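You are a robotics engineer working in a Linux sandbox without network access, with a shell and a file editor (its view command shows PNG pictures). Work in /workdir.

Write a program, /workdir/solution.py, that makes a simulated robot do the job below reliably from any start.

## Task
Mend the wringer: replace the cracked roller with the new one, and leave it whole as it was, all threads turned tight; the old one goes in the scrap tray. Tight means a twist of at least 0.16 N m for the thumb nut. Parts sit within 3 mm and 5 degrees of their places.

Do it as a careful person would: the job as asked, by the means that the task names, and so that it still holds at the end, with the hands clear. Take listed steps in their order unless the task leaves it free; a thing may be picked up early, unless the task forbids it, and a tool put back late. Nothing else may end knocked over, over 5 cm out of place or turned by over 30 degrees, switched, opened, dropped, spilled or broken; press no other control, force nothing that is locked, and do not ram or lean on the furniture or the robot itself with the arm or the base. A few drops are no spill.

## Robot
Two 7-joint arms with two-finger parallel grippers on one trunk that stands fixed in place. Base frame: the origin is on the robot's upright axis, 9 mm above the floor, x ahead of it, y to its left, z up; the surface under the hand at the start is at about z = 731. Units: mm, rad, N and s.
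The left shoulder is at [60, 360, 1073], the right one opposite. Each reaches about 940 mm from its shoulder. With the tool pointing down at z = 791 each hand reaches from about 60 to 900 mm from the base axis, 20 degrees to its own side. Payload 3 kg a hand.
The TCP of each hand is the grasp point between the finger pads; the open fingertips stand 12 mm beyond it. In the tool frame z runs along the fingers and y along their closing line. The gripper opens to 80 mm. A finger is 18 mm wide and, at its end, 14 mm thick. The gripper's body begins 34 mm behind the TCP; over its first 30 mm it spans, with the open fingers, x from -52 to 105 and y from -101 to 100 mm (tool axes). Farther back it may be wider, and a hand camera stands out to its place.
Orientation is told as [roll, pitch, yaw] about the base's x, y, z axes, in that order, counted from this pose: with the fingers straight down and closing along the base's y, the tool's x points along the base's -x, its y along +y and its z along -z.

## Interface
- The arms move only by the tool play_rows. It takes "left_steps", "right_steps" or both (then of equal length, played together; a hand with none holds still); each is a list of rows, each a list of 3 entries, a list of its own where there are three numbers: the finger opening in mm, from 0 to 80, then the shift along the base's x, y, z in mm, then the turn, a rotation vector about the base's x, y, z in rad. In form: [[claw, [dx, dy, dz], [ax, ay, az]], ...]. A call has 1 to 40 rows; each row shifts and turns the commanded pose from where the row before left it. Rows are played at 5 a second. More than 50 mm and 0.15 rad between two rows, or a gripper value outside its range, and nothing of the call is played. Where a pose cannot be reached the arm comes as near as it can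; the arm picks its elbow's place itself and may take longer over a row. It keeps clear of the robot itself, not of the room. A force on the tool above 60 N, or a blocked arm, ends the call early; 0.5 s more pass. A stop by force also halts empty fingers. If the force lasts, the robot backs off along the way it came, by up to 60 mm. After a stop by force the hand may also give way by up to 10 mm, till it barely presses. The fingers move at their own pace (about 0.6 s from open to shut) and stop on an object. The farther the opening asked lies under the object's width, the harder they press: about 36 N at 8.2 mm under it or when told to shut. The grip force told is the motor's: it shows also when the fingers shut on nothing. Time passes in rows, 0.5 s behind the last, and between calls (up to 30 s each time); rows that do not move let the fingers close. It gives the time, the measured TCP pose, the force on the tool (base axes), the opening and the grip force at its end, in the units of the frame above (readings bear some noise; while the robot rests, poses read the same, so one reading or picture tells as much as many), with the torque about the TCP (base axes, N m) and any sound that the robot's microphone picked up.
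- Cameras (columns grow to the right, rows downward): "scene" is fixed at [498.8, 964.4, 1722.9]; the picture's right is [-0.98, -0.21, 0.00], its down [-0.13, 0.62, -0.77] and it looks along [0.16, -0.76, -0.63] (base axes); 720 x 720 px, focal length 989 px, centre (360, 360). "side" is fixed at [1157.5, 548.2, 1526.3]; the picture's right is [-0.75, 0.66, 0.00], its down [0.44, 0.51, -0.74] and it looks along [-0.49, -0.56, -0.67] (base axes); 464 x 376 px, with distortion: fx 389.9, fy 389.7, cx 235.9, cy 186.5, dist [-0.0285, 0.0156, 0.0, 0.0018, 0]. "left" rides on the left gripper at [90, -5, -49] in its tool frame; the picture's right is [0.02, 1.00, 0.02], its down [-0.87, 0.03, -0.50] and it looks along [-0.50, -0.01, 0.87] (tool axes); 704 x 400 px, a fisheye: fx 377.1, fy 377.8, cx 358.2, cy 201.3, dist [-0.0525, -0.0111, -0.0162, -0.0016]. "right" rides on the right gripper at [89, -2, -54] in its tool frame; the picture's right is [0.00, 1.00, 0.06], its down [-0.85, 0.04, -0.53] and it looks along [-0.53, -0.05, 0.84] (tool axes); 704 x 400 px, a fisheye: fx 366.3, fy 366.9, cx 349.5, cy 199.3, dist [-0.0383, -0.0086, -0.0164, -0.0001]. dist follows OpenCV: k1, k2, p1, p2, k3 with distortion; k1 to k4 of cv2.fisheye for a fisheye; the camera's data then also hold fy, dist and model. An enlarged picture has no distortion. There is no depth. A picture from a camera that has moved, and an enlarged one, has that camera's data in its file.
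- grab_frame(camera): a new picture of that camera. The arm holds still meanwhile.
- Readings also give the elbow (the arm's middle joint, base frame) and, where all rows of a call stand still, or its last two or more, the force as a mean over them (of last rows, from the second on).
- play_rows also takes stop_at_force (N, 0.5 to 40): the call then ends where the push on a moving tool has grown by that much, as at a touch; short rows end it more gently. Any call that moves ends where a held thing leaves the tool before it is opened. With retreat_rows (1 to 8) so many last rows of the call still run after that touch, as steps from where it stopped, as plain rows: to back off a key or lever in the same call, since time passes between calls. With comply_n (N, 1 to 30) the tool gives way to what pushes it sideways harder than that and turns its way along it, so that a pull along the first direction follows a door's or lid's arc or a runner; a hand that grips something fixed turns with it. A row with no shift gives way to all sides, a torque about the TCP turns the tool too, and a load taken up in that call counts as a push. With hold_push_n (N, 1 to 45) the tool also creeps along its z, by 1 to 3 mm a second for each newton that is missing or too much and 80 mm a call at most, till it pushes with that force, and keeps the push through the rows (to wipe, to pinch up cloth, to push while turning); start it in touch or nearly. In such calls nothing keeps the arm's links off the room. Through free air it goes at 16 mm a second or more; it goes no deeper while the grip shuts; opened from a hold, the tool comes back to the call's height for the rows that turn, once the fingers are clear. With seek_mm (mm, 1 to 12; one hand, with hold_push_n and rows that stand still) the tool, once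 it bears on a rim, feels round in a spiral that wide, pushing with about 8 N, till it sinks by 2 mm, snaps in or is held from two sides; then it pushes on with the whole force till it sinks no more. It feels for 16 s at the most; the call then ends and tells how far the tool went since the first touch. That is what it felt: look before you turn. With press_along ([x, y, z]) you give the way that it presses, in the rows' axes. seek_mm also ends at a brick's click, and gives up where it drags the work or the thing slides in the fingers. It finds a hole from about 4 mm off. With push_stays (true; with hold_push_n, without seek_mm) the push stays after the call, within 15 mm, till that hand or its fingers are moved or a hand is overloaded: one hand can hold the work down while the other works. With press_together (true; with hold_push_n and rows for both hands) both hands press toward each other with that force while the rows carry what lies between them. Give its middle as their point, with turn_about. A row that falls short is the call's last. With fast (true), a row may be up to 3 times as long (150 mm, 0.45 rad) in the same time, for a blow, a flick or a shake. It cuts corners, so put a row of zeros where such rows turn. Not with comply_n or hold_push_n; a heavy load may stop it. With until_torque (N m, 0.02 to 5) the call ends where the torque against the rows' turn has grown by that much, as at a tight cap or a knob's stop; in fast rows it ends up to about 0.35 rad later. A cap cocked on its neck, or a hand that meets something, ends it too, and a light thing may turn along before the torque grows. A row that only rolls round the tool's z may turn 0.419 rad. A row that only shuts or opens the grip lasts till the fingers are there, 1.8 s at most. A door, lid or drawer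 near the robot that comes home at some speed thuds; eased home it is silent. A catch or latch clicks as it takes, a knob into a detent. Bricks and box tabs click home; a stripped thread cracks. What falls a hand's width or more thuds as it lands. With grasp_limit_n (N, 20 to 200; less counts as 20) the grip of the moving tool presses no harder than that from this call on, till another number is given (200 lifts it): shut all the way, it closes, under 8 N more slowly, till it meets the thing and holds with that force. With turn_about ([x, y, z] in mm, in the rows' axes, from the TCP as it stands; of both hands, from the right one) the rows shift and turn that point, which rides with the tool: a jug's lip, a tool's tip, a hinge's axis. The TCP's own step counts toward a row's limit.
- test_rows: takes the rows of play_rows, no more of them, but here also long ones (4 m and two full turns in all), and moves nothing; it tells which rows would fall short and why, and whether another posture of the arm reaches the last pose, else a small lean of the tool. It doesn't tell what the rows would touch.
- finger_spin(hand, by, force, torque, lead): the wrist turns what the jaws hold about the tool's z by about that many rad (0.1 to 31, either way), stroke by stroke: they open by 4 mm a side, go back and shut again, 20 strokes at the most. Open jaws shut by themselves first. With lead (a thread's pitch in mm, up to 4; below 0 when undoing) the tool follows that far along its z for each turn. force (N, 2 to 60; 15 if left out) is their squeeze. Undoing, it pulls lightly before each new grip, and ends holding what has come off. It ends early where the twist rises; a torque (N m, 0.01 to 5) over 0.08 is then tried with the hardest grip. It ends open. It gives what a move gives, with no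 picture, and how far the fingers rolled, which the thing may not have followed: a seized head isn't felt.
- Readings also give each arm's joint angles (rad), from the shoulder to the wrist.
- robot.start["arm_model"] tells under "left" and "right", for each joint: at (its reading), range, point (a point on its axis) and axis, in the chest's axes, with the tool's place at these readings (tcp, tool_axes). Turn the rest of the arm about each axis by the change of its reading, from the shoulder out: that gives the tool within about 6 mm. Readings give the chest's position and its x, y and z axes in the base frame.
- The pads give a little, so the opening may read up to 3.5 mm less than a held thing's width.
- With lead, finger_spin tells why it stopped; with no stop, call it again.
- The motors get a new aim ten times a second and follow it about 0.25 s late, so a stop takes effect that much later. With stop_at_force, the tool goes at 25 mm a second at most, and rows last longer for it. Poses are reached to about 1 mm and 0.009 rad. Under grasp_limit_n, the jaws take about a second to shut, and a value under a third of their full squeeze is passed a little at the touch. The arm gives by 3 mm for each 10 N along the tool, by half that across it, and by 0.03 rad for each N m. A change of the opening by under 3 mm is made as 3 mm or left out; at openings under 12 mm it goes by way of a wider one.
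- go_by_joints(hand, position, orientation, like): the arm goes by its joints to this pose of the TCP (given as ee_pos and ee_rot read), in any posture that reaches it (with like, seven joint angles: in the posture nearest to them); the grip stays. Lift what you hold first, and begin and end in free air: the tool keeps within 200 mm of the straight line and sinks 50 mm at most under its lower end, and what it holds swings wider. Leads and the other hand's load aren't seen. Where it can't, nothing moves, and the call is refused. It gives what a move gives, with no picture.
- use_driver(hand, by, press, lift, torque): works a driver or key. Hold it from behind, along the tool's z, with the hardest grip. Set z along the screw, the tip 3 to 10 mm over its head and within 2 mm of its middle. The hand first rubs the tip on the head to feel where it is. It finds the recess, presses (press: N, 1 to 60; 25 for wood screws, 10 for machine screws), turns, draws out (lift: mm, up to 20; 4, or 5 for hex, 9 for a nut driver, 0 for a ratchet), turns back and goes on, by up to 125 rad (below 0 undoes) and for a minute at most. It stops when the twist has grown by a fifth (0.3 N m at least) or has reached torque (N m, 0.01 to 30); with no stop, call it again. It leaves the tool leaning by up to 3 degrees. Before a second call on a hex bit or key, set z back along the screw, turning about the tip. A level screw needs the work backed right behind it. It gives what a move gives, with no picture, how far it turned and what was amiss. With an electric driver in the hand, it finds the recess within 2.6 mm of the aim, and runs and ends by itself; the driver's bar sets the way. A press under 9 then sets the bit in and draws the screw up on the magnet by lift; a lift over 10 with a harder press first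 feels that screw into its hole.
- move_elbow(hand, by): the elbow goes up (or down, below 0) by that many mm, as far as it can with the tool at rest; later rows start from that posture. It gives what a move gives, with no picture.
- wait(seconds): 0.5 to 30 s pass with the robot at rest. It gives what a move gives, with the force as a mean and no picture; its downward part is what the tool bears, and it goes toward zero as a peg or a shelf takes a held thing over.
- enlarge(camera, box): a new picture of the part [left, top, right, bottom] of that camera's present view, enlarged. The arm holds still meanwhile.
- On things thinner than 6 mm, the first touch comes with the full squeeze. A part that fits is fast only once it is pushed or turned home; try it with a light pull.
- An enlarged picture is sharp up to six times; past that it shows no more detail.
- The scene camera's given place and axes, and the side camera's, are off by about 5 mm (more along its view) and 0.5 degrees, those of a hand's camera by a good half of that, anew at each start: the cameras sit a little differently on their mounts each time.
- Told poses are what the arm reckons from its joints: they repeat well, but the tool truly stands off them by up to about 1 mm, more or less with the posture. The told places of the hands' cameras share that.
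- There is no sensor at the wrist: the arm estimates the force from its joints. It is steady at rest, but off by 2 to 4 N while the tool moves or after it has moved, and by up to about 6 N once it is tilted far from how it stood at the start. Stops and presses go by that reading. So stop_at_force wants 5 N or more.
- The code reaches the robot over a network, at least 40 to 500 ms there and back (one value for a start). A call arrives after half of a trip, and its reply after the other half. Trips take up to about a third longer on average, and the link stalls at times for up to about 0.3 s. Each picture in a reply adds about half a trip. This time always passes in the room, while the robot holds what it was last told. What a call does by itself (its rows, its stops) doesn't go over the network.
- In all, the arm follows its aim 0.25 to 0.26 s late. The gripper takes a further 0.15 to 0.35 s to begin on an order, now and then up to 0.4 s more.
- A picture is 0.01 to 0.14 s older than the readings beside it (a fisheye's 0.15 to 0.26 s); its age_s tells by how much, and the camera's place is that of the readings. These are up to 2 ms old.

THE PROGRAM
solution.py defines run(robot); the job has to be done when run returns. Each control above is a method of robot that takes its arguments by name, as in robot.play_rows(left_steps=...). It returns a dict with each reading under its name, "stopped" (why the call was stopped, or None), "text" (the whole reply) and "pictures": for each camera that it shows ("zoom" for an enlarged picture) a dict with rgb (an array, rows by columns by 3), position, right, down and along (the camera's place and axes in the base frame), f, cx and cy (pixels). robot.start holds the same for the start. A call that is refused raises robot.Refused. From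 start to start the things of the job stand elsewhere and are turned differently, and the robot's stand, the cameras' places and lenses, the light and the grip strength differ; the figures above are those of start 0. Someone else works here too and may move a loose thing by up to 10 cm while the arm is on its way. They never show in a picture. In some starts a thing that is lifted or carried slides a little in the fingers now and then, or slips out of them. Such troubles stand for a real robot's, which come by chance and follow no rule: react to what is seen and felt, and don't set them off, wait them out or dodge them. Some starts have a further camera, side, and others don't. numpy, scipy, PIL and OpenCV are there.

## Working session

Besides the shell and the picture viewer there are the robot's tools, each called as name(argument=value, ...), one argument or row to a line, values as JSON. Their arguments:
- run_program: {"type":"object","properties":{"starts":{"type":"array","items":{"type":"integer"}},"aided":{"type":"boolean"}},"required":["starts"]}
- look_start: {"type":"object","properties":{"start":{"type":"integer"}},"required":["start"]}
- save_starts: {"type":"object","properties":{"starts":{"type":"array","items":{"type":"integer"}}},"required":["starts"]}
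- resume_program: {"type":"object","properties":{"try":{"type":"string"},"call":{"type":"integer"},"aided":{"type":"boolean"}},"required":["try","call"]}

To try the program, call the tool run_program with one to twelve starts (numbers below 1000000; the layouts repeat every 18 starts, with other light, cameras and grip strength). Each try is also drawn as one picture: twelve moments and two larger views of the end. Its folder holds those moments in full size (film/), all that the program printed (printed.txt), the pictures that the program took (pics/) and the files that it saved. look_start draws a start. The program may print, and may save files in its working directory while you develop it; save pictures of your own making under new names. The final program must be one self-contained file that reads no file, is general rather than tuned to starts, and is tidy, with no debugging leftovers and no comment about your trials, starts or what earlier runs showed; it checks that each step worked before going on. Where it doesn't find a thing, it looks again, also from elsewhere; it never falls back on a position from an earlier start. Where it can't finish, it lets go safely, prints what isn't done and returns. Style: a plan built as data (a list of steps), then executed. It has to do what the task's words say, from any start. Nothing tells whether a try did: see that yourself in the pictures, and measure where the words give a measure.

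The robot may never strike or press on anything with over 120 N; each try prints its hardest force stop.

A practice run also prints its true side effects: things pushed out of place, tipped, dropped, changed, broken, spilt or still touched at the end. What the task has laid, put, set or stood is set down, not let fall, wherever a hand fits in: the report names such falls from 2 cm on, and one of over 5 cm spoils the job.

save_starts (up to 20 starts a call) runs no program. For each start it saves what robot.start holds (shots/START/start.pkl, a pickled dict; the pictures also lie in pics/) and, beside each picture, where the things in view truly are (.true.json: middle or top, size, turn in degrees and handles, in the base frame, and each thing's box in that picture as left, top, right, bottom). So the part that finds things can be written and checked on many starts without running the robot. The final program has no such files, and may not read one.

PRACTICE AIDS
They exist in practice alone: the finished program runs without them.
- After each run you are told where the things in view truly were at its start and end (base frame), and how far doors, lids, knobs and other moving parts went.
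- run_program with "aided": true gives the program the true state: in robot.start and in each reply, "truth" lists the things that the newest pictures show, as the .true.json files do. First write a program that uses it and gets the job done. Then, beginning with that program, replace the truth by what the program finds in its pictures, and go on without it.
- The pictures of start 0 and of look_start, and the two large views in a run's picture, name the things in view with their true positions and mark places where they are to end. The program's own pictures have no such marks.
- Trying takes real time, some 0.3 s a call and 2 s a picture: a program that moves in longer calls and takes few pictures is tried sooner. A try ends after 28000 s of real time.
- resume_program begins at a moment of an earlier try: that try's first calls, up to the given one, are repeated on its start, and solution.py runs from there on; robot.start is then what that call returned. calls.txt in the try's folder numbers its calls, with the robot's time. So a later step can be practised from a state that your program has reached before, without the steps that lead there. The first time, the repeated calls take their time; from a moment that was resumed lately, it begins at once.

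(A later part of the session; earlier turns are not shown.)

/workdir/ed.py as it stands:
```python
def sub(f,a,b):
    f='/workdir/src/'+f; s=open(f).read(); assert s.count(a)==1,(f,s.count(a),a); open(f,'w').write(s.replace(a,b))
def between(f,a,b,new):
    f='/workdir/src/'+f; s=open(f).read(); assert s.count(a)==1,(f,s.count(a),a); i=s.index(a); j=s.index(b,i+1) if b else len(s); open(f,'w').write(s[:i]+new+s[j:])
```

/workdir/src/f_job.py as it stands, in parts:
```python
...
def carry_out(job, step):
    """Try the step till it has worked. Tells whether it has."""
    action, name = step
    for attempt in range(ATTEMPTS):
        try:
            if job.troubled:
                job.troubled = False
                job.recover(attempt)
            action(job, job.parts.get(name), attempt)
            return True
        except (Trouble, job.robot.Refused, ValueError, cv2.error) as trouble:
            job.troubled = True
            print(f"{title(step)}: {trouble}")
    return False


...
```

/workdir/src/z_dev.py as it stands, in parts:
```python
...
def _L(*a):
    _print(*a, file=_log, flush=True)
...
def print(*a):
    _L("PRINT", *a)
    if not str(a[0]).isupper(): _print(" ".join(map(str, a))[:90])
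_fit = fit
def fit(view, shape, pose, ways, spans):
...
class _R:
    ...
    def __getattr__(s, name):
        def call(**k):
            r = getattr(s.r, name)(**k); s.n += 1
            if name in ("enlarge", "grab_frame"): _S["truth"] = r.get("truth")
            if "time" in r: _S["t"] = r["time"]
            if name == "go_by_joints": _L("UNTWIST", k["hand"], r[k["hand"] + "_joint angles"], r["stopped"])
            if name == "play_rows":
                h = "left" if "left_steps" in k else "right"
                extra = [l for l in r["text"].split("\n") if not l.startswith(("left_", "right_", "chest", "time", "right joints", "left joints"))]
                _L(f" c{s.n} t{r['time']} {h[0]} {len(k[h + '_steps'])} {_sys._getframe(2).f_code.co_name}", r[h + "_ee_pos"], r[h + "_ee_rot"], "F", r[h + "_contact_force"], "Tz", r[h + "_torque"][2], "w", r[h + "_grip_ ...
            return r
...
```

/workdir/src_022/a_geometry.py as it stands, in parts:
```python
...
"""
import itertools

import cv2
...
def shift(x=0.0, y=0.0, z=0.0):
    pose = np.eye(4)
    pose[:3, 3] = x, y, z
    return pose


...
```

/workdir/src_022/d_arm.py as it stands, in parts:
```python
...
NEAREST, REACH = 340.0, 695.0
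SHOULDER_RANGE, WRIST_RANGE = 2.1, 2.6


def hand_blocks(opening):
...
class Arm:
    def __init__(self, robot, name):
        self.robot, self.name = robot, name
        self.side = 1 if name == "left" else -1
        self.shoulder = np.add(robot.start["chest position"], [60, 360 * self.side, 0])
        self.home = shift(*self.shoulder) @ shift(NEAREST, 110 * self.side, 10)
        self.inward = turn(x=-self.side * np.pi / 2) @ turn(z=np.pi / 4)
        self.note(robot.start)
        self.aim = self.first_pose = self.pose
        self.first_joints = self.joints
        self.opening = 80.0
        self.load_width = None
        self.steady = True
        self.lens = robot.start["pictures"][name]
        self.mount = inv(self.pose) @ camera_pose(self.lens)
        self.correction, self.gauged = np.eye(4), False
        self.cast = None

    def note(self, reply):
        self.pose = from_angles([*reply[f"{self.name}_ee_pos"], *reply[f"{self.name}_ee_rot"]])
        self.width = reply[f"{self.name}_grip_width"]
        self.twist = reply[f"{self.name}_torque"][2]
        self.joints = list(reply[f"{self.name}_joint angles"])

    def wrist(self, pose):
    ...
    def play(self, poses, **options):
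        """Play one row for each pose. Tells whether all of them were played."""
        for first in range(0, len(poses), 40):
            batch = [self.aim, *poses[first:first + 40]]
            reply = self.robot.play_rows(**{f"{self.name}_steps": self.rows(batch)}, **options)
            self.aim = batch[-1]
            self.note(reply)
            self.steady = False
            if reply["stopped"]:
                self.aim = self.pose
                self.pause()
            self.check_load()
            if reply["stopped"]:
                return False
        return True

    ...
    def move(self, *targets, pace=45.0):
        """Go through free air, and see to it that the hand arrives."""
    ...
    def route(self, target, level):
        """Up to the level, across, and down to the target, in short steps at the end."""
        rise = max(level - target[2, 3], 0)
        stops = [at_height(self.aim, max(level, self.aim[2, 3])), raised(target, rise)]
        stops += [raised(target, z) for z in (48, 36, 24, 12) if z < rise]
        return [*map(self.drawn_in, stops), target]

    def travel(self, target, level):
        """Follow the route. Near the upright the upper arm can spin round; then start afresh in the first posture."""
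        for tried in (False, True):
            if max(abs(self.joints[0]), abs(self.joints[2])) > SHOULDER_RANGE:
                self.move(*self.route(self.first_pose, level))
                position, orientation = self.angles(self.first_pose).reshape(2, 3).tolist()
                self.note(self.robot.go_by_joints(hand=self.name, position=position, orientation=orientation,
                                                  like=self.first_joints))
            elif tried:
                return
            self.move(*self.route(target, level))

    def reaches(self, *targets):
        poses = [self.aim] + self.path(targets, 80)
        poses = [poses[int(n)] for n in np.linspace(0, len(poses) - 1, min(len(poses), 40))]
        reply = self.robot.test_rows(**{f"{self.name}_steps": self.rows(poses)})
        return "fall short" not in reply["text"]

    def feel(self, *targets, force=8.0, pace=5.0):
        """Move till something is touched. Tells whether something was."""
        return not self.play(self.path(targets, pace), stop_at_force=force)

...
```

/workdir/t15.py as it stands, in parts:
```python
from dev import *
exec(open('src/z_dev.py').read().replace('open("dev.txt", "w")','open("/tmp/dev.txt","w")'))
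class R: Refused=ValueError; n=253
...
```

```bash
cd /workdir && python - <<'E'
from ed import *
sub('d_arm.py','''        self.aim = self.first_pose = self.pose
        self.first_joints = self.joints
''','''        self.aim = self.pose
''')
sub('d_arm.py','''        self.joints = list(reply[f"{self.name}_joint angles"])
''','''        self.spin = np.abs(reply[f"{self.name}_joint angles"][0:3:2]).max()
''')
between('d_arm.py','    def travel(self','    def reaches(self','''    def travel(self, target, level):
        """Follow the route, and once more if the upper arm spins round on the way."""
        for _ in range(2):
            if self.spin > SHOULDER_RANGE:
                self.unwind(level)
            self.move(*self.route(target, level))
            if self.spin <= SHOULDER_RANGE:
                return

    def unwind(self, level):
        """Turn the shoulder's joints back to the middle of their ranges, where the upper arm stands upright."""
        point = self.shoulder + [555, 0, 40]
        self.move(*self.route(shift(*point), level))
        with contextlib.suppress(self.robot.Refused):
            self.robot.move_elbow(hand=self.name, by=150)
        with contextlib.suppress(self.robot.Refused):
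            self.note(self.robot.go_by_joints(hand=self.name, position=point.tolist(), orientation=[0, 0, 0],
                                              like=UPRIGHT_POSTURE))
        self.aim = self.pose

''')
sub('d_arm.py','SHOULDER_RANGE, WRIST_RANGE = 2.1, 2.6\n','SHOULDER_RANGE, WRIST_RANGE = 2.1, 2.6\nUPRIGHT_POSTURE = [0.0, 0.0, 0.0, 2.0, 0.0, 1.15, 0.0]\n')
sub('a_geometry.py','import itertools\n','import contextlib\nimport itertools\n')
sub('f_job.py','except (Trouble, job.robot.Refused, ValueError, cv2.error) as trouble:','except Exception as trouble:')
sub('z_dev.py','''    _L("PRINT", *a)
''','''    _L("PRINT", *a)
    if _sys.exc_info()[1] and not isinstance(_sys.exc_info()[1], Trouble): _L("BUG", _tb.format_exc())
''')
sub('z_dev.py','''            if name == "go_by_joints": _L("UNTWIST",''','''            if name in ("go_by_joints", "move_elbow"): _L("UNTWIST", name,''')
E
python res.py runs/023_start13/state_remove_left_nut.pkl 'remove left nut' 'remove right nut'
```

```text
1729 lines
call 59
```

resume_program(
  try="023_start13",
  call=59,
)

```text
start 13: the program ran to its end; ended at 309 s after 90 calls; force stops 0; side effects: none; picture: runs/024_start13/film.png
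truly, at the start (base frame, mm): new roller middle [304.0, 559.0, 768.0], turned -54.0 degrees; bearing block middle [563.0, 557.0, 878.0], turned -49.0 degrees; bearing block middle [708.0, 389.0, 878.0], turned -49.0 degrees; pressure bar middle [635.0, 473.0, 907.0], turned -49.0 degrees; thumb nut middle [544.0, 580.0, 921.0], turned -49.0 degrees; thumb nut middle [727.0, 366.0, 921.0], turned -49.0 degrees; cracked roller middle [635.0, 473.0, 850.0], turned -49.0 degrees; scrap tray top [707.0, 176.0, 747.0], turned -49.0 degrees; scrap tray middle [707.0, 176.0, 757.0], turned -49.0 degrees; roller cradle middle [304.0, 559.0, 750.0], turned -54.0 degrees
truly, at the end (base frame, mm): new roller middle [304.0, 559.0, 768.0], turned -54.0 degrees; bearing block middle [563.0, 557.0, 878.0], turned -49.0 degrees; bearing block middle [708.0, 389.0, 878.0], turned -49.0 degrees; pressure bar middle [635.0, 473.0, 907.0], turned -49.0 degrees; thumb nut middle [435.0, 615.0, 750.0], turned -113.0 degrees; thumb nut middle [575.0, 345.0, 750.0], turned -126.0 degrees; cracked roller middle [635.0, 473.0, 850.0], turned -49.0 degrees; scrap tray top [707.0, 176.0, 747.0], turned -49.0 degrees; roller cradle middle [304.0, 559.0, 750.0], turned -54.0 degrees; wringer crank middle [646.0, 460.0, 817.0], turned to -0.0 degrees (shut 0.0, open 360.0)
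truly, parts that move: wringer crank turns from 0 (shut) to 360 (open) degrees: -0 at the start, -0 to -0 on the way, -0 at the end
```

```bash
cd /workdir && grep -B2 -A2 "UNTWIST\|BUG" runs/024_start13/dev.txt | sed -E 's/F \[.*w [-0-9. ]+J/J/; s/ +/ /g; s/,//g' | cut -c1-150 | head -24
```

```text
 c31 t181.9 l 13 move [613.8 360.0 1114.2] [0.0 0.0 0.002] J [ 1.5 0.3 -1.7 2. 0.3 1.2 -0.2]
 c33 t183.9 l 1 move [615.9 360.1 1113.1] [0.0 0.0 0.002] J [ 1.5 0.3 -1.6 2. 0.3 1.2 -0.2]
UNTWIST move_elbow left [1.555 0.208 -1.634 1.96 0.222 1.203 -0.161] None
UNTWIST go_by_joints left [0.593 -0.009 -0.593 1.969 -0.005 1.18 0.005] None
 c36 t192.2 l 16 move [434.3 614.9 826.6] [0.002 0.002 0.595] J [ 0.2 0.3 -0.7 2.5 0.5 0.4 -0.4]
 c37 t194.7 l 9 feel [434.7 614.4 794.7] [0.002 0.002 0.595] J [ 0.1 0.4 -0.6 2.5 0.6 0.4 -0.5]
--
 c86 t299.9 l 12 move [399.6 469.6 1083.3] [-0.007 -0.002 -0.009] J [ 2.1 0.8 -2.5 2.6 0.5 1.2 -0.7]
 c87 t302.2 l 8 move [614.1 360.6 1113.9] [-0.002 0.003 -0.006] J [ 1.7 0.1 -1.7 2. 0.1 1.2 -0.1]
UNTWIST move_elbow left [1.67 0.059 -1.693 1.963 0.065 1.189 -0.054] None
UNTWIST go_by_joints left [0.984 -0.01 -0.981 1.967 -0.012 1.182 0.007] None
 c90 t308.9 l 8 move [400.0 470.6 1083.3] [-0.005 -0.004 0.0] J [ 0.6 -0.8 -0.7 2.6 -0.6 1.3 0.2]
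END 308.9
```

```bash
cd /workdir && wc -l src/*.py && cat build.py stress.py
```

```text
  131 src/a_geometry.py
  299 src/b_vision.py
   81 src/c_parts.py
  229 src/d_arm.py
  187 src/e_things.py
  713 src/f_job.py
   83 src/z_dev.py
 1723 total
import glob,sys
src=''.join(open(f).read() for f in sorted(glob.glob('/workdir/src/[a-y]_*.py')))
if len(sys.argv)>1 and sys.argv[1]=='dev':
    src+=open('/workdir/src/z_dev.py').read()+'_STOP = %r\n'%(sys.argv[2] if len(sys.argv)>2 else None)
    if len(sys.argv)>3: src+=open(sys.argv[3]).read()
open('/workdir/solution.py','w').write(src); compile(src,'solution.py','exec'); print(len(src.split('\n')),'lines')
_rng = np.random.default_rng(); _D = {"left": None, "n": {}}
_take = Job.take
def _take2(self, part, pose):
    _take(self, part, pose); kind = part.name.split()[-1]
    p = {"nut": .15, "block": .45, "bar": .3, "roller": .4}[kind] * (_D["n"].get(part.name, 0) < 2)
    _D["left"] = int(_rng.integers(3, 16 if kind == "roller" or _rng.random() < .6 else 28)) if _rng.random() < p else None
Job.take = _take2
_play = Arm.play
def _play2(self, poses, **o):
    if self.load_width and _D["left"] is not None:
        if _D["left"] < len(poses):
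            n = _D["left"]; _D["left"] = None; name = _S["job"].load.name; _D["n"][name] = _D["n"].get(name, 0) + 1
            batch = [self.aim] + (list(poses) + [poses[-1]] * 3)[:n + 3]; rows = self.rows(batch)
            for r in rows[n:]: r[0] = self.load_width + 6
            self.note(self.robot.play_rows(**{f"{self.name}_steps": rows})); self.aim = batch[-1]
            _L("DROP", name, place(inv(_S["job"].wringer.pose) @ self.pose))
            return _play(self, [self.aim] * 3)
        _D["left"] -= len(poses)
    return _play(self, poses, **o)
Arm.play = _play2
_find = Job.find
def _find2(self, part, *v):
    try: _find(self, part, *v)
    finally:
        if part.name != "tray" and part.pose is not None:
            key = {"nut": "thumb nut", "block": "bearing block", "bar": "pressure bar", "old roller": "cracked roller", "new roller": "new roller"}[part.name.replace("left ", "").replace("right ", "")]
            _L("FOUND", part.name, not part.astray, apply(inv(self.wringer.pose) @ part.pose, part.shape.middle).round(), "up %.1f" % part.pose[2, 2], "truth", *[(apply(inv(self.wringer.pose), t["centre"]).round().tolist(), t.get("tilt")) for t in _S.get("truth") or [] if t["name"] == key])
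Job.find = _find2
```

```bash
cd /workdir && cat src/f_job.py
```

```text
# ---------------------------------------------------------------- the job

SURE = 0.25         # the least sureness of a fit that is believed
DETOUR = 3.0        # the cost of setting a part down to grip it anew
SWAY = 2.2          # the radius of the circles in which a part feels for its guides
TIGHT = 0.22        # N m: the twist that a nut has to stand, with a margin
MEETING = 560.0     # how far ahead of the trunk the two hands meet
GENTLE_GRIP, FULL_GRIP = 40, 200
ATTEMPTS = 6


class Job:
    def __init__(self, robot):
        self.robot = robot
        self.arms = [Arm(robot, name) for name in HANDS]
        self.wringer = self.vacant = None
        self.parts = {}
        self.troubled = False
        self.load = self.source = None      # the part in the hand, and where on the bench it lay
        self.seen = self.held = self.held_at_first = None       # its pose in the hand

    # ------------------------------------------------------------ getting about

    def safe_level(self):
        hang = self.load.foot + abs(self.held[2, 3]) if self.load else 0
        return self.wringer.top + 22 + max(hang, 20)

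    def use(self, arm):
        """Make this the working arm; the other one gets out of its way."""
        for other in self.arms:
            if other is not arm:
                self.send_home(other)
        self.arm = arm
        return arm

    def send_home(self, arm):
        if norm(place(arm.aim) - place(arm.home)) > 20:
            arm.travel(arm.home, self.safe_level() + 40)

    def cramped(self, hand):
        """Whether the working hand would be within a finger's breadth of the wringer or the bench in this pose."""
        room = self.arm.clearances(hand, self.arm.opening, self.machine()).min()
        return min(room, lowest(hand, self.arm.opening) - self.wringer.bench) < 14

    def go(self, target):
        """Pass over the wringer and come down to the target; where room is short, slowly and by feel."""
        arm, level = self.arm, self.safe_level()
        if arm.stretch(target) > REACH + 35:
            raise Trouble(f"{place(target).round()} is out of the {arm.name} hand's reach")
        short = [z for z in np.arange(0, level - target[2, 3], 8) if self.cramped(arm.drawn_in(raised(target, z)))]
        arm.travel(raised(target, short[-1] + 8) if short else target, level)
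        if short and arm.feel(target, force=10, pace=4):
            raise Trouble(f"the {arm.name} hand met something on its way down")

    def can_go(self, target):
        """Whether the arm gets there; only for a steeply leaning hand is that in doubt."""
        return target[2, 2] > 0.92 or self.arm.reaches(*self.arm.route(target, self.safe_level()))

    def overlook(self, point, distance):
        """A view of the point from high up. A loaded hand stays right over it, and leans to see past its load."""
        if self.load:
            arm, over = self.arm, shift(*point) @ shift(z=0.7 * distance) @ turn(z=heading(self.arm.pose))
            self.go(arm.drawn_in(min((over @ turn(x=roll) for roll in (-0.72, 0.72)), key=arm.stretch)))
        else:
            arm = self.use(min(self.arms, key=lambda a: norm(point - a.shoulder) - 100 * (a is self.arm)))
            ahead, aside, down = apply(arm.mount, distance * UP)
            back = min(ahead, norm((point - arm.shoulder)[:2]) - NEAREST)
            arm.opening = 80
            self.go(arm.drawn_in(shift(*point) @ turn(z=arm.bearing(point)) @ shift(-back, -aside, -down)))
        view = arm.glance()
        if self.load:
            body = tube(self.load.foot + 1, -self.load.end, self.load.end)
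            view.screens.append(apply(arm.pose @ self.held @ turn(y=np.pi / 2), body))
        return view

    def loose_parts(self, but):
        return [part for part in self.parts.values() if part is not but and part.pose is not None and not part.seated]

    def machine(self):
        """Points of the wringer as it now stands."""
        return np.vstack([self.wringer.bulk] + [p.shape.bulk(p.seat) for p in self.parts.values() if p.seated])

    def obstacles(self, but):
        return np.vstack([self.machine()] + [part.shape.bulk(part.pose) for part in self.loose_parts(but)])

    def awkwardness(self, arm, hand, opening, obstacles):
        """The cost of having the hand in this pose: under 1 where it reaches and has room."""
        room = arm.clearances(hand, opening, obstacles)
        return (arm.effort(raised(hand, 30)) + abs(hand[2, 1]) + np.sum(room < 1) / 2 + min(np.sum(room < 8) / 100, 1)
                + max(0, self.wringer.bench + 1.5 - lowest(hand, opening)))

    def easiest(self, arm, part, pose, grasp, obstacles):
        """Among the poses that are the same to the part: the least awkwardness for this grasp, and that pose."""
        opening = part.girth(grasp) + 16
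        return cheapest((self.awkwardness(arm, pose @ turned @ grasp, opening, obstacles), pose @ turned)
                        for turned in part.symmetries())

    # ------------------------------------------------------------ finding things

    def find_wringer(self, _, attempt):
        if attempt:
            for arm in self.arms:
                arm.move(arm.home @ shift(z=120) @ turn(z=0.3 * (attempt - 2) * arm.side) @ turn(y=-0.2))
            views = [arm.glance() for arm in self.arms]
            views.append(View(self.robot.grab_frame(camera="scene")["pictures"]["scene"]))
        else:
            views = [View(picture) for picture in self.robot.start["pictures"].values()]
        score, pose = spot_wringer(views)
        if score < 0.3:
            raise Trouble("the wringer is not to be seen")
        self.adopt(Wringer(pose, ROUGH_SCALE))
        cast = self.arm.look(apply(pose, cloud([-350, 0, 0], [350, 200, 0], 50))).cast
        sights, touches = [], []
        for number, hand in enumerate(HANDS):
            nut = self.parts[f"{hand} nut"]
            nut.arm.cast = cast
            sights += [(number, self.arms.index(nut.arm), *sight) for sight in self.sight_nut(nut)]
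            touches.append((number, self.touch_nut(nut)))
        wringer, errors = gauge(sights, touches, self.wringer)
        for number, (arm, error) in enumerate(zip(self.arms, errors)):
            arm.correction, arm.cast, arm.gauged = error, cast, any(sight[1] == number for sight in sights)
        self.adopt(wringer)

    def adopt(self, wringer):
        self.wringer, self.parts = wringer, wringer.parts()
        for part in self.parts.values():
            if part.seated:
                self.assign(part)
        spare = self.parts["new roller"]
        spare.pose, spare.seated, spare.handled = None, False, True

    def assign(self, part, *elsewhere):
        """Choose the arm and grasp for the part's seat, and other poses if given. If it can, each arm takes one nut."""
        options = []
        for arm, (cost, grasp) in itertools.product(self.arms, part.grasps(part.seat)):
            cost += sum(self.easiest(arm, part, pose, grasp, self.wringer.bulk)[0] for pose in (part.seat, *elsewhere))
            options.append((cost - 1.5 * (part.name == f"{arm.name} nut"), arm, grasp))
        _, part.arm, part.grasp = cheapest(options)

    def sight_nut(self, nut):
        """Look at the nut from afar, then from four near places: the camera's told pose and the nut in its axes."""
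        arm = self.use(nut.arm)
        arm.opening = 70
        low, high = self.sweep(nut)
        middle = (low + high) / 2
        sights = []
        for yaw, stand, span in ((middle, [45, 0, 95], 32), (middle, [5, 0, 60], 14), (low, [0, 0, 32], 16),
                                 (high, [0, 0, 30], 20), (middle, [0, 0, 28], 16)):
            facing = turn(z=yaw) @ shift(*-place(nut.grasp)) @ nut.grasp
            self.go(arm.drawn_in(shift(*place(nut.pose)) @ facing @ shift(*stand)))
            view = arm.look(nut.shape.bulk(nut.pose, 0.7 * span))
            pose, sure = fit(view, nut.shape, nut.pose, freedoms([X, Y, UP]), [span, span, min(span, 20)])
            if sure < (SURE if sights else SURE / 2):
                raise Trouble(f"the {nut.name} is not to be seen")
            nut.pose = pose
            sights.append((view.told, place(inv(view.pose) @ pose)))
        nut.pose = shift(*np.mean([apply(*sight) for sight in sights[1:]], 0))
        return sights[1:]

    def touch_nut(self, nut):
        """The height of the nut's top, felt with the fingertips astride the stud."""
        arm = nut.arm
        facing = turn(z=np.mean(self.sweep(nut))) @ shift(*-place(nut.grasp)) @ nut.grasp
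        tip = np.array([-9 * np.sign(nut.grasp[2, 0]), 0, -FINGERTIP])
        touching = shift(*place(nut.pose)) @ shift(z=NUT_TOP) @ facing @ shift(*-tip)
        arm.move(raised(touching, 26))
        arm.jaws(15)
        if not arm.feel(raised(touching, -26), force=6, pace=1.5):
            raise Trouble(f"the {nut.name} is not to be felt")
        top = apply(arm.pose, tip)[2]
        arm.move(raised(arm.aim, 30))
        return top

    def survey_bench(self, _, attempt):
        """Map the bare bench, and find the tray and the new roller."""
        maps = []
        for x, name in ((-330, "tray"), (330, "new roller")):
            view = self.overlook(apply(self.wringer.pose, [x, 60, 0]), 420 + 20 * attempt)
            maps.append(np.nan_to_num(view.from_above(is_bench, self.wringer.bench)))
            self.find(self.parts[name], view)
        self.vacant = np.max(maps, 0) > 0.5

    def find(self, part, *views):
        """Look for the part in the given views, then where it was last, then all over the bench."""
        points = [] if part.pose is None else [place(at_height(part.pose, self.wringer.bench))]
        points += list(apply(self.wringer.pose, [[0, 110, 0], [-330, 40, 0], [-560, 40, 0], [-250, -150, 0],
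                                                 [250, -150, 0], [330, 40, 0], [560, 40, 0]]))
        views = itertools.chain(views, (self.overlook(point, 370) for point in points))
        best = SURE
        for sure, pose in itertools.chain.from_iterable(self.spot(part, view) for view in views):
            if sure > best:
                best, part.pose = sure, pose
            if sure > part.certain:
                break
        part.tried = [*part.tried, *part.shape.bulk(part.pose)] if SURE < best < part.certain else []
        if best == SURE:
            raise Missing(f"the {part.name} is not to be found")
        part.astray = False

    def spot(self, part, view):
        """Enlarge the places in the view that look like the part. Yields good fits there, and how sure they are."""
        wringer, (level, length, width) = self.wringer, part.patch()
        taken = [other.shape.bulk(other.pose) for other in self.loose_parts(part)
                 if "tray" not in (other.name, part.name)]
        allowed = (wringer.surroundings & (norm(FLOOR_PLAN + wringer.bench * UP - place(view.pose)) < 600)
                   & (distances(np.vstack([0 * X, *taken, *(part.tried if part.astray else [])])) > 8))
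        for score, rough in likely_places([view], [(part.shape.tint, wringer.bench + level, length, width)], 3, allowed):
            if score < 0.22:
                return
            point = place(raised(rough, wringer.bench + level))
            sight = place(view.pose) - point
            guesses = [part.resting(point, turn(z=heading(rough)) @ turned, wringer.ground(point))
                       for turned in part.lookalikes()]
            guesses = [shift(*sight[:2] / sight[2] * (apply(guess, part.shape.middle) - point)[2]) @ guess
                       for guess in guesses]
            close = view if self.load else self.arm.look(part.shape.bulk(guesses[0], 18))
            # A roller that fits as it lies flat need not be tried leaning.
            for group in (guesses[:1], guesses[1:]) if isinstance(part, Roller) else [guesses]:
                sure, pose = surest(self.fit_lying(close, part, guess, 16)[::-1] for guess in group)
                yield sure * allowed[cells(place(pose))], pose

    def fit_lying(self, view, part, pose, span):
        """Fit a part on the bench. A nut may lie on either face; a roller higher and aslant, as on its cradle."""
        if part.round:
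            ground = apply(pose, part.shape.corners)[:, 2].min()
            faces = [part.resting(place(pose), turn(z=heading(pose)) @ rest, ground) for rest in part.rests]
            return surest(fit(view, part.shape, face, LEVEL[:2], [span, span])[::-1] for face in faces)[::-1]
        ways = freedoms([X, Y], [UP], place(pose) - apply(pose, part.shape.middle))
        pose, sure = fit(view, part.shape, pose, ways, [span, span, min(0.8, span / part.shape.high[0])])
        if isinstance(part, Roller):
            ways = freedoms([X, Y, UP], [UP, np.cross(UP, pose[:3, 0])])
            pose, sure = fit(view, part.shape, pose, ways, [8, 8, 10, 0.03, 0.08])
            pose = from_angles([*place(pose), 0, -np.arcsin(pose[2, 0]), heading(pose)])
        return pose, sure

    def inspect(self, part, arm, hand):
        """Look at a loose part from just over the hand's pose on it, or as near to that as there is room."""
        self.use(arm).opening = 70
        stand = (shift(*place(hand)) @ turn(z=heading(hand)) @ shift(min(0, 55 - part.end), 0, 50)
                 @ turn(y=np.clip(-np.arcsin(hand[2, 0]), -0.35, 0.1)))
        away = self.wringer.pose[:3, 1] * np.sign(apply(inv(self.wringer.pose), place(hand))[1])
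        while self.cramped(arm.drawn_in(stand)):
            stand = shift(*(6 * away + 3 * UP)) @ stand
        self.go(arm.drawn_in(stand))
        pose, sure = self.fit_lying(arm.look(part.shape.bulk(part.pose, 12)), part, part.pose, 10)
        part.astray = sure < (SURE if norm(place(pose) - place(part.pose)) > 4 else SURE / 2)
        if not part.astray:
            part.pose = pose

    # ------------------------------------------------------------ picking up and setting down

    def close_on(self, part, pose, grasp):
        """Come down on the part from above and grip it."""
        arm, target = self.arm, pose @ grasp
        arm.opening = part.girth(grasp) + 16
        over = raised(target, apply(pose, part.shape.corners)[:, 2].max() + 16 - lowest(target, arm.opening))
        if any(map(self.cramped, arm.path([over], 15))):
            self.go(over)
        else:
            arm.move(over)
        if arm.feel(target, force=9, pace=4):
            if arm.pose[2, 3] > target[2, 3] + 5.5:
                raise Trouble(f"the fingers met something over the {part.name}")
            arm.play([raised(arm.aim, 0.5)])
        arm.jaws(0, grasp_limit_n=FULL_GRIP)
        if not -4.5 < arm.width - part.girth(grasp) < 2.5:
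            raise Trouble(f"the fingers did not close on the {part.name}")
        self.take(part, pose)

    def take(self, part, pose):
        """Note how the freshly gripped part sits in the fingers."""
        self.arm.load_width = self.arm.width
< truncated lines 274-393 >
...rt)
        room = self.room(known)
        clutter = FLOOR_PLAN[::2, ::2][(~self.vacant & (np.abs(plan[..., :2]) < [800, 220]).all(-1))[::2, ::2]]
        obstacles = np.vstack([known, clutter + (bench + 10) * UP])
        allowed = (room > 48) & (np.abs(plan[..., 0]) < 560) & (plan[..., 1] < 175)
        for other in self.loose_parts(part):
            if other.name in ("tray", "new roller"):
                allowed &= norm((FLOOR_PLAN - place(other.pose))[..., :2]) > 125
        allowed[::2] = allowed[:, ::2] = False
        points = FLOOR_PLAN[allowed]
        costs = norm((points - place(part.seat))[:, :2]) - 2 * np.minimum(room[allowed], 70)
        rest = max(part.rests, key=lambda r: min(lowest(part.resting(UP, r, 0) @ inv(self.held), 50), -2))
        spins = np.arange(-4, 4) * np.pi / (16 if part.end else 4)
        spine = np.linspace(-1, 1, 13)[:, None] * X * part.shape.high[0]
        for index in np.argsort((costs[:, None] + 40 * np.abs(spins)).ravel()):
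            point, spin = points[index // len(spins)], spins[index % len(spins)]
            yaw = spin + (arm.bearing(point) if part.round else heading(arm.pose)) - heading(rest @ inv(self.held))
            pose = part.resting(point, turn(z=yaw) @ rest, bench)
            hand = pose @ inv(self.held)
            if (room[cells(apply(pose, spine))].min() > 34 and arm.strain(hand) == 0
                    and part.arm.stretch(shift(*place(hand))) < REACH - 20
                    and arm.clearances(hand, 50, obstacles).min() > 2
                    and arm.clearances(hand, 50, known).min() > 10
                    and any(cost < 1 and self.easiest(part.arm, part, pose, grasp, known)[0] < 0.8
                            for cost, grasp in part.grasps(pose)) and self.can_go(hand)):
                return pose
        raise Trouble(f"there is no room on the bench for the {part.name}")

    def set_down(self, pose, start=10):
        """Stand the load in this pose. Gives how much higher than that it came to bear."""
        self.go(raised(pose @ inv(self.held), start + 25))
        self.arm.lower(self.arm.hover(pose @ inv(self.check_grip()), start))
        return (self.arm.pose @ self.held)[2, 3] - pose[2, 3]

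    def put_down(self, pose):
        """Leave the load on the bench; elsewhere, if that place turns out to be taken."""
        part, early = self.load, self.set_down(pose)
        if early > 7:
            self.vacant[norm((FLOOR_PLAN - place(pose))[..., :2]) < 40] = False
            pose, self.source = self.free_place(), None
            early = self.set_down(pose)
        self.let_go()
        part.pose = shift(*(place(part.pose) - place(pose))[:2]) @ pose
        part.astray |= abs(early) > 7
        part.failures = []

    def put_back(self):
        self.load.astray = True
        self.put_down(self.free_place() if self.source is None else self.source)

    # ------------------------------------------------------------ the nuts

    def sweep(self, nut):
        """The yaws between which the hand turns the nut; a leaning hand reaches only part of the way round."""
        if nut.grasp[2, 0] > 0.01:
            return nut.arm.bearing(place(nut.tight)) + np.array([-1.05, 1.05])
        return nut.arm.middle_yaw(place(nut.tight)) + np.array([-2.095, 2.095])

    def on_nut(self, nut, yaw, turns):
        """The hand's pose on the nut when that is so many turns from tight."""
        return nut.undone(turns) @ turn(z=yaw) @ nut.grasp

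    def swing(self, nut, start, end):
        """Swing the hand round the nut from one yaw to another; shut fingers take it along."""
        count = int(abs(end - start) / (0.31 if nut.grasp[2, 0] > 0.01 else 0.42)) + 1
        after = nut.turns + (end - start) / (2 * np.pi) * (nut.arm.opening == 0)
        poses = [self.on_nut(nut, *values) for values in np.linspace([start, nut.turns], [end, after], count + 1)]
        nut.arm.play([nut.arm.aim] + poses[1:], fast=True)
        nut.turns = max(after, 0)

    def stroke(self, nut, start, end):
        """Grip the nut and turn it. Fingers that still hold it open and swing back first."""
        arm = nut.arm
        if abs(wrap(heading(arm.aim) - start)) > 0.3:
            arm.opening = nut.width + 11
            self.swing(nut, arm.angles(arm.aim)[5], start)
            if not arm.in_step():
                arm.move(self.on_nut(nut, start, nut.turns))
        arm.opening = 0
        self.swing(nut, start, end)
        if abs(arm.width - nut.width) > 4:
            nut.seated = False
            raise Trouble(f"the {nut.name} is not between the fingers")

    def reach_nut(self, nut, yaw, squeeze):
        arm = self.use(nut.arm)
        arm.opening = nut.width + 14
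        self.go(raised(self.on_nut(nut, yaw, nut.turns), 25))
        arm.jaws(arm.opening, grasp_limit_n=squeeze)
        if arm.feel(self.on_nut(nut, yaw, nut.turns), force=9):
            raise Trouble(f"the fingers met something beside the {nut.name}")

    def unscrew(self, nut):
        """Turn the nut till it follows a light pull."""
        arm = nut.arm
        low, high = self.sweep(nut)
        self.reach_nut(nut, low, FULL_GRIP)
        while nut.turns < 2 * THREAD_TURNS:
            self.stroke(nut, low, high)
            if nut.turns > THREAD_TURNS - 3:
                before, aim = arm.pose, arm.aim
                arm.play([at_height(aim, before[2, 3] + 4)] * 2)
                if arm.pose[2, 3] > before[2, 3] + 2:
                    nut.turns = nut.thread = nut.thread or min(nut.turns, THREAD_TURNS)
                    nut.seat = nut.undone(nut.thread - 0.3)
                    return self.take(nut, arm.pose @ inv(nut.grasp))
                arm.play([aim])
        nut.turns = 0
        raise Trouble(f"the {nut.name} does not come off")

    def run_down(self, nut, attempt):
        """Start the nut on its stud and turn it till it is nearly home."""
        arm = nut.arm
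        low, high = self.sweep(nut)
        self.install(nut, attempt)
        nut.turns = nut.thread - 0.3
        self.reach_nut(nut, high, GENTLE_GRIP)
        while nut.turns > 0.3:
            self.stroke(nut, high, low)
        arm.jaws(nut.width + 14)
        arm.move(raised(arm.aim, 30))

    def tighten(self, nut, attempt):
        """Turn the nut till the pads ride over its corners, and measure the twist that this takes."""
        arm = nut.arm
        low, high = self.sweep(nut)
        if not nut.seated:
            self.run_down(nut, attempt)
        self.reach_nut(nut, high, GENTLE_GRIP if attempt < 2 else FULL_GRIP)
        for _ in range(round(4 * 2 * np.pi / (high - low))):
            self.stroke(nut, high, low + 0.55)
            readings = []
            for yaw in np.linspace(low + 0.55, low, 9)[1:]:
                arm.play([self.on_nut(nut, yaw, 0)])
                readings.append((arm.twist, arm.width))
            arm.jaws(nut.width + 11)
            twists, widths = np.transpose(readings)
            if twists.max() - arm.twist > TIGHT and np.ptp(widths) > 0.35:
                return self.check_home(nut)
        raise Trouble(f"the {nut.name} does not get tight")

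    def check_home(self, nut):
        """See that the nut sits as low as it did at first, as it does only if all parts under it are home."""
        arm = nut.arm
        arm.opening = 70
        arm.move(raised(arm.aim, 22), pace=8)
        pose, sure = fit(arm.look(nut.shape.bulk(nut.tight, 8)), nut.shape, nut.tight, freedoms([X, Y, UP]), [4, 4, 10])
        if sure < SURE or pose[2, 3] > nut.tight[2, 3] + 2.5:
            raise Trouble(f"the {nut.name} is not home")

    # ------------------------------------------------------------ the steps

    def take_out(self, part, goal):
        """Get the part into a hand, from its seat or from the bench. Seen in neither, it is felt for in its seat."""
        if self.load is part:
            return
        if self.load:
            self.put_back()
        there, pose = self.look_in_seat(part) if part.seated else (False, None)
        part.seated = not part.handled
        if not there:
            try:
                return self.fetch(part, goal)
            except Missing:
                _, pose = self.look_in_seat(part)
        if isinstance(part, Nut) and pose[2, 3] < part.seat[2, 3] + 2.5:
            self.unscrew(part)
        else:
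            self.go(raised(pose @ part.grasp, 50))
            self.close_on(part, pose, part.grasp)
        self.lift(part.entry + 16)

    def look_in_seat(self, part):
        """Whether the part is in its seat, and its pose; one that fell back may have stuck higher in its guides."""
        arm = self.use(part.arm)
        arm.opening = 70
        _, seat = self.easiest(arm, part, part.seat, part.grasp, self.wringer.bulk)
        if not part.handled:
            return True, seat
        self.go(raised(seat @ part.grasp, 50 + part.entry))
        view = arm.look(part.shape.bulk(raised(seat, part.entry / 2), 8 + part.entry / 2))
        if part.round:
            ways, spans = freedoms([X, Y, UP]), [6, 6, 9]
        else:
            ways, spans = freedoms([UP], [part.seat[:3, 1]]), [part.entry / 4 + 4, 0.16]
        sure, pose = surest(fit(view, part.shape, raised(seat, share * part.entry), ways, spans)[::-1]
                            for share in (0, 0.75))
        return sure > SURE, pose if sure > 1.5 * SURE else seat

    def remove(self, part, _):
        self.take_out(part, part.seat)
        self.put_down(self.free_place())

    def scrap(self, part, _):
        tray = self.parts["tray"]
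        floor = shift(z=TRAY_WALL * tray.scale + part.foot)
        self.assign(part, tray.pose @ floor)
        self.take_out(part, tray.pose @ floor)
        self.find(tray)
        _, pose = cheapest((cost + norm(aside) / 100, pose) for aside in box([-10, 0, 10], [-18, 0, 18], [0])
                           for cost, pose in [self.easiest(self.arm, part, tray.pose @ shift(*aside) @ floor,
                                                           inv(self.held), self.wringer.bulk)])
        if self.arm.strain(pose @ inv(self.held)) > 2:
            self.put_down(self.free_place())
            raise Trouble("the tray is out of reach")
        if self.set_down(pose, TRAY_HEIGHT + 8) > 8:
            raise Trouble("the roller did not come down on the tray's floor")
        self.let_go()
        self.find(tray)
        if (np.abs(place(inv(tray.pose) @ part.pose))[:2] > [45, 35]).any():
            raise Trouble("the roller is not in the tray")

    def install(self, part, attempt):
        """Fetch the part and lower it into its seat; where it is blocked, try a little to either side."""
        self.take_out(part, part.seat)
        arm = self.arm
        _, seat = self.easiest(arm, part, part.seat, inv(self.held), self.wringer.bulk)
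        self.go(raised(seat @ inv(self.held), part.entry + 22))
        aside = SWAY * self.wringer.pose[:3, attempt % 2]
        for offset in (0 * aside, aside, -aside):
            slide = gap(self.held_at_first, self.check_grip())
            if norm(slide[:3]) > 7 or norm(slide[3:]) > 0.12:
                break
            self.slide_in(shift(*offset) @ seat @ inv(self.held), part.entry)
            miss = gap(seat, arm.pose @ self.check_grip())
            if -6 < miss[2] < 2.8 and norm(miss[3:]) < (0.06 if part.end else 0.12):
                self.let_go()
                part.seated = True
                return
            arm.move(at_height(arm.aim, (seat @ inv(self.held))[2, 3] + part.entry + 18), pace=12)
        self.put_back()
        raise Trouble(f"the {part.name} does not go into its seat as it was held")

    def slide_in(self, target, entry):
        """Circle while sinking through the mouth of the guides, then go down till the load bears."""
        arm = self.arm
        target = arm.hover(target, entry + 7)
        circles = np.tile(ring(SWAY, 0, 8), (3, 1)) + np.linspace(entry + 2, entry - 3.5, 24)[:, None] * UP
        arm.play([raised(target, entry + 4)] + [shift(*point) @ target for point in circles], stop_at_force=16)
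        for _ in range(2):
            arm.lower(target)
            if not 1.2 < arm.pose[2, 3] - target[2, 3] < entry / 2:
                break

    def recover(self, attempt):
        """After trouble: free the hand. What fell near its seat may be back in it."""
        arm, part = self.arm, self.load
        if not arm.load_width:
            if part:
                pose, self.load = arm.pose @ self.held, None
                part.seated, part.astray = norm(gap(part.seat, pose)[:2]) < 140, True
                part.pose = part.resting(place(pose), turn(z=heading(pose)), self.wringer.bench)
            arm.jaws(min(80, arm.width + 14))
        arm.feel(arm.drawn_in(raised(arm.aim, 40)), force=20)
        if self.load and (self.source is not None or attempt == ATTEMPTS // 2):
            self.put_back()

    def stand_clear(self, _, attempt):
        """Leave whatever is still held on the bench, if need be where there is most room, and draw both hands back."""
        if self.load and attempt < 2:
            self.put_back()
        elif self.load:
            near = norm((FLOOR_PLAN - self.arm.shoulder)[..., :2]) < REACH + 20 * (4 - attempt)
            point = FLOOR_PLAN[near][self.room(self.obstacles(self.load))[near].argmax()]
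            pose = self.arm.pose @ self.held
            self.set_down(self.load.resting(point, shift(*-place(pose)) @ pose, self.wringer.bench), 60)
            self.let_go()
        if self.wringer:
            self.send_home(self.use(self.arm))


PLAN = [
    (Job.find_wringer, None),
    (Job.survey_bench, None),
    (Job.remove, "left nut"),
    (Job.remove, "right nut"),
    (Job.remove, "bar"),
    (Job.remove, "right block"),
    (Job.remove, "left block"),
    (Job.scrap, "old roller"),
    (Job.install, "new roller"),
    (Job.install, "left block"),
    (Job.install, "right block"),
    (Job.install, "bar"),
    (Job.run_down, "right nut"),
    (Job.run_down, "left nut"),
    (Job.tighten, "left nut"),
    (Job.tighten, "right nut"),
    (Job.stand_clear, None),
]


def title(step):
    action, name = step
    return f"{action.__name__.replace('_', ' ')} {name or ''}".strip()


def carry_out(job, step):
    """Try the step till it has worked. Tells whether it has."""
    action, name = step
    for attempt in range(ATTEMPTS):
        try:
            if job.troubled:
                job.troubled = False
                job.recover(attempt)
            action(job, job.parts.get(name), attempt)
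            return True
        except Exception as trouble:
            job.troubled = True
            print(f"{title(step)}: {trouble}")
    return False


def run(robot):
    job = Job(robot)
    for number, step in enumerate(PLAN):
        if not carry_out(job, step):
            carry_out(job, PLAN[-1])
            print("Not done:", ", ".join(map(title, PLAN[number:-1] or PLAN[-1:])))
            return
    print("The wringer is mended.")
```

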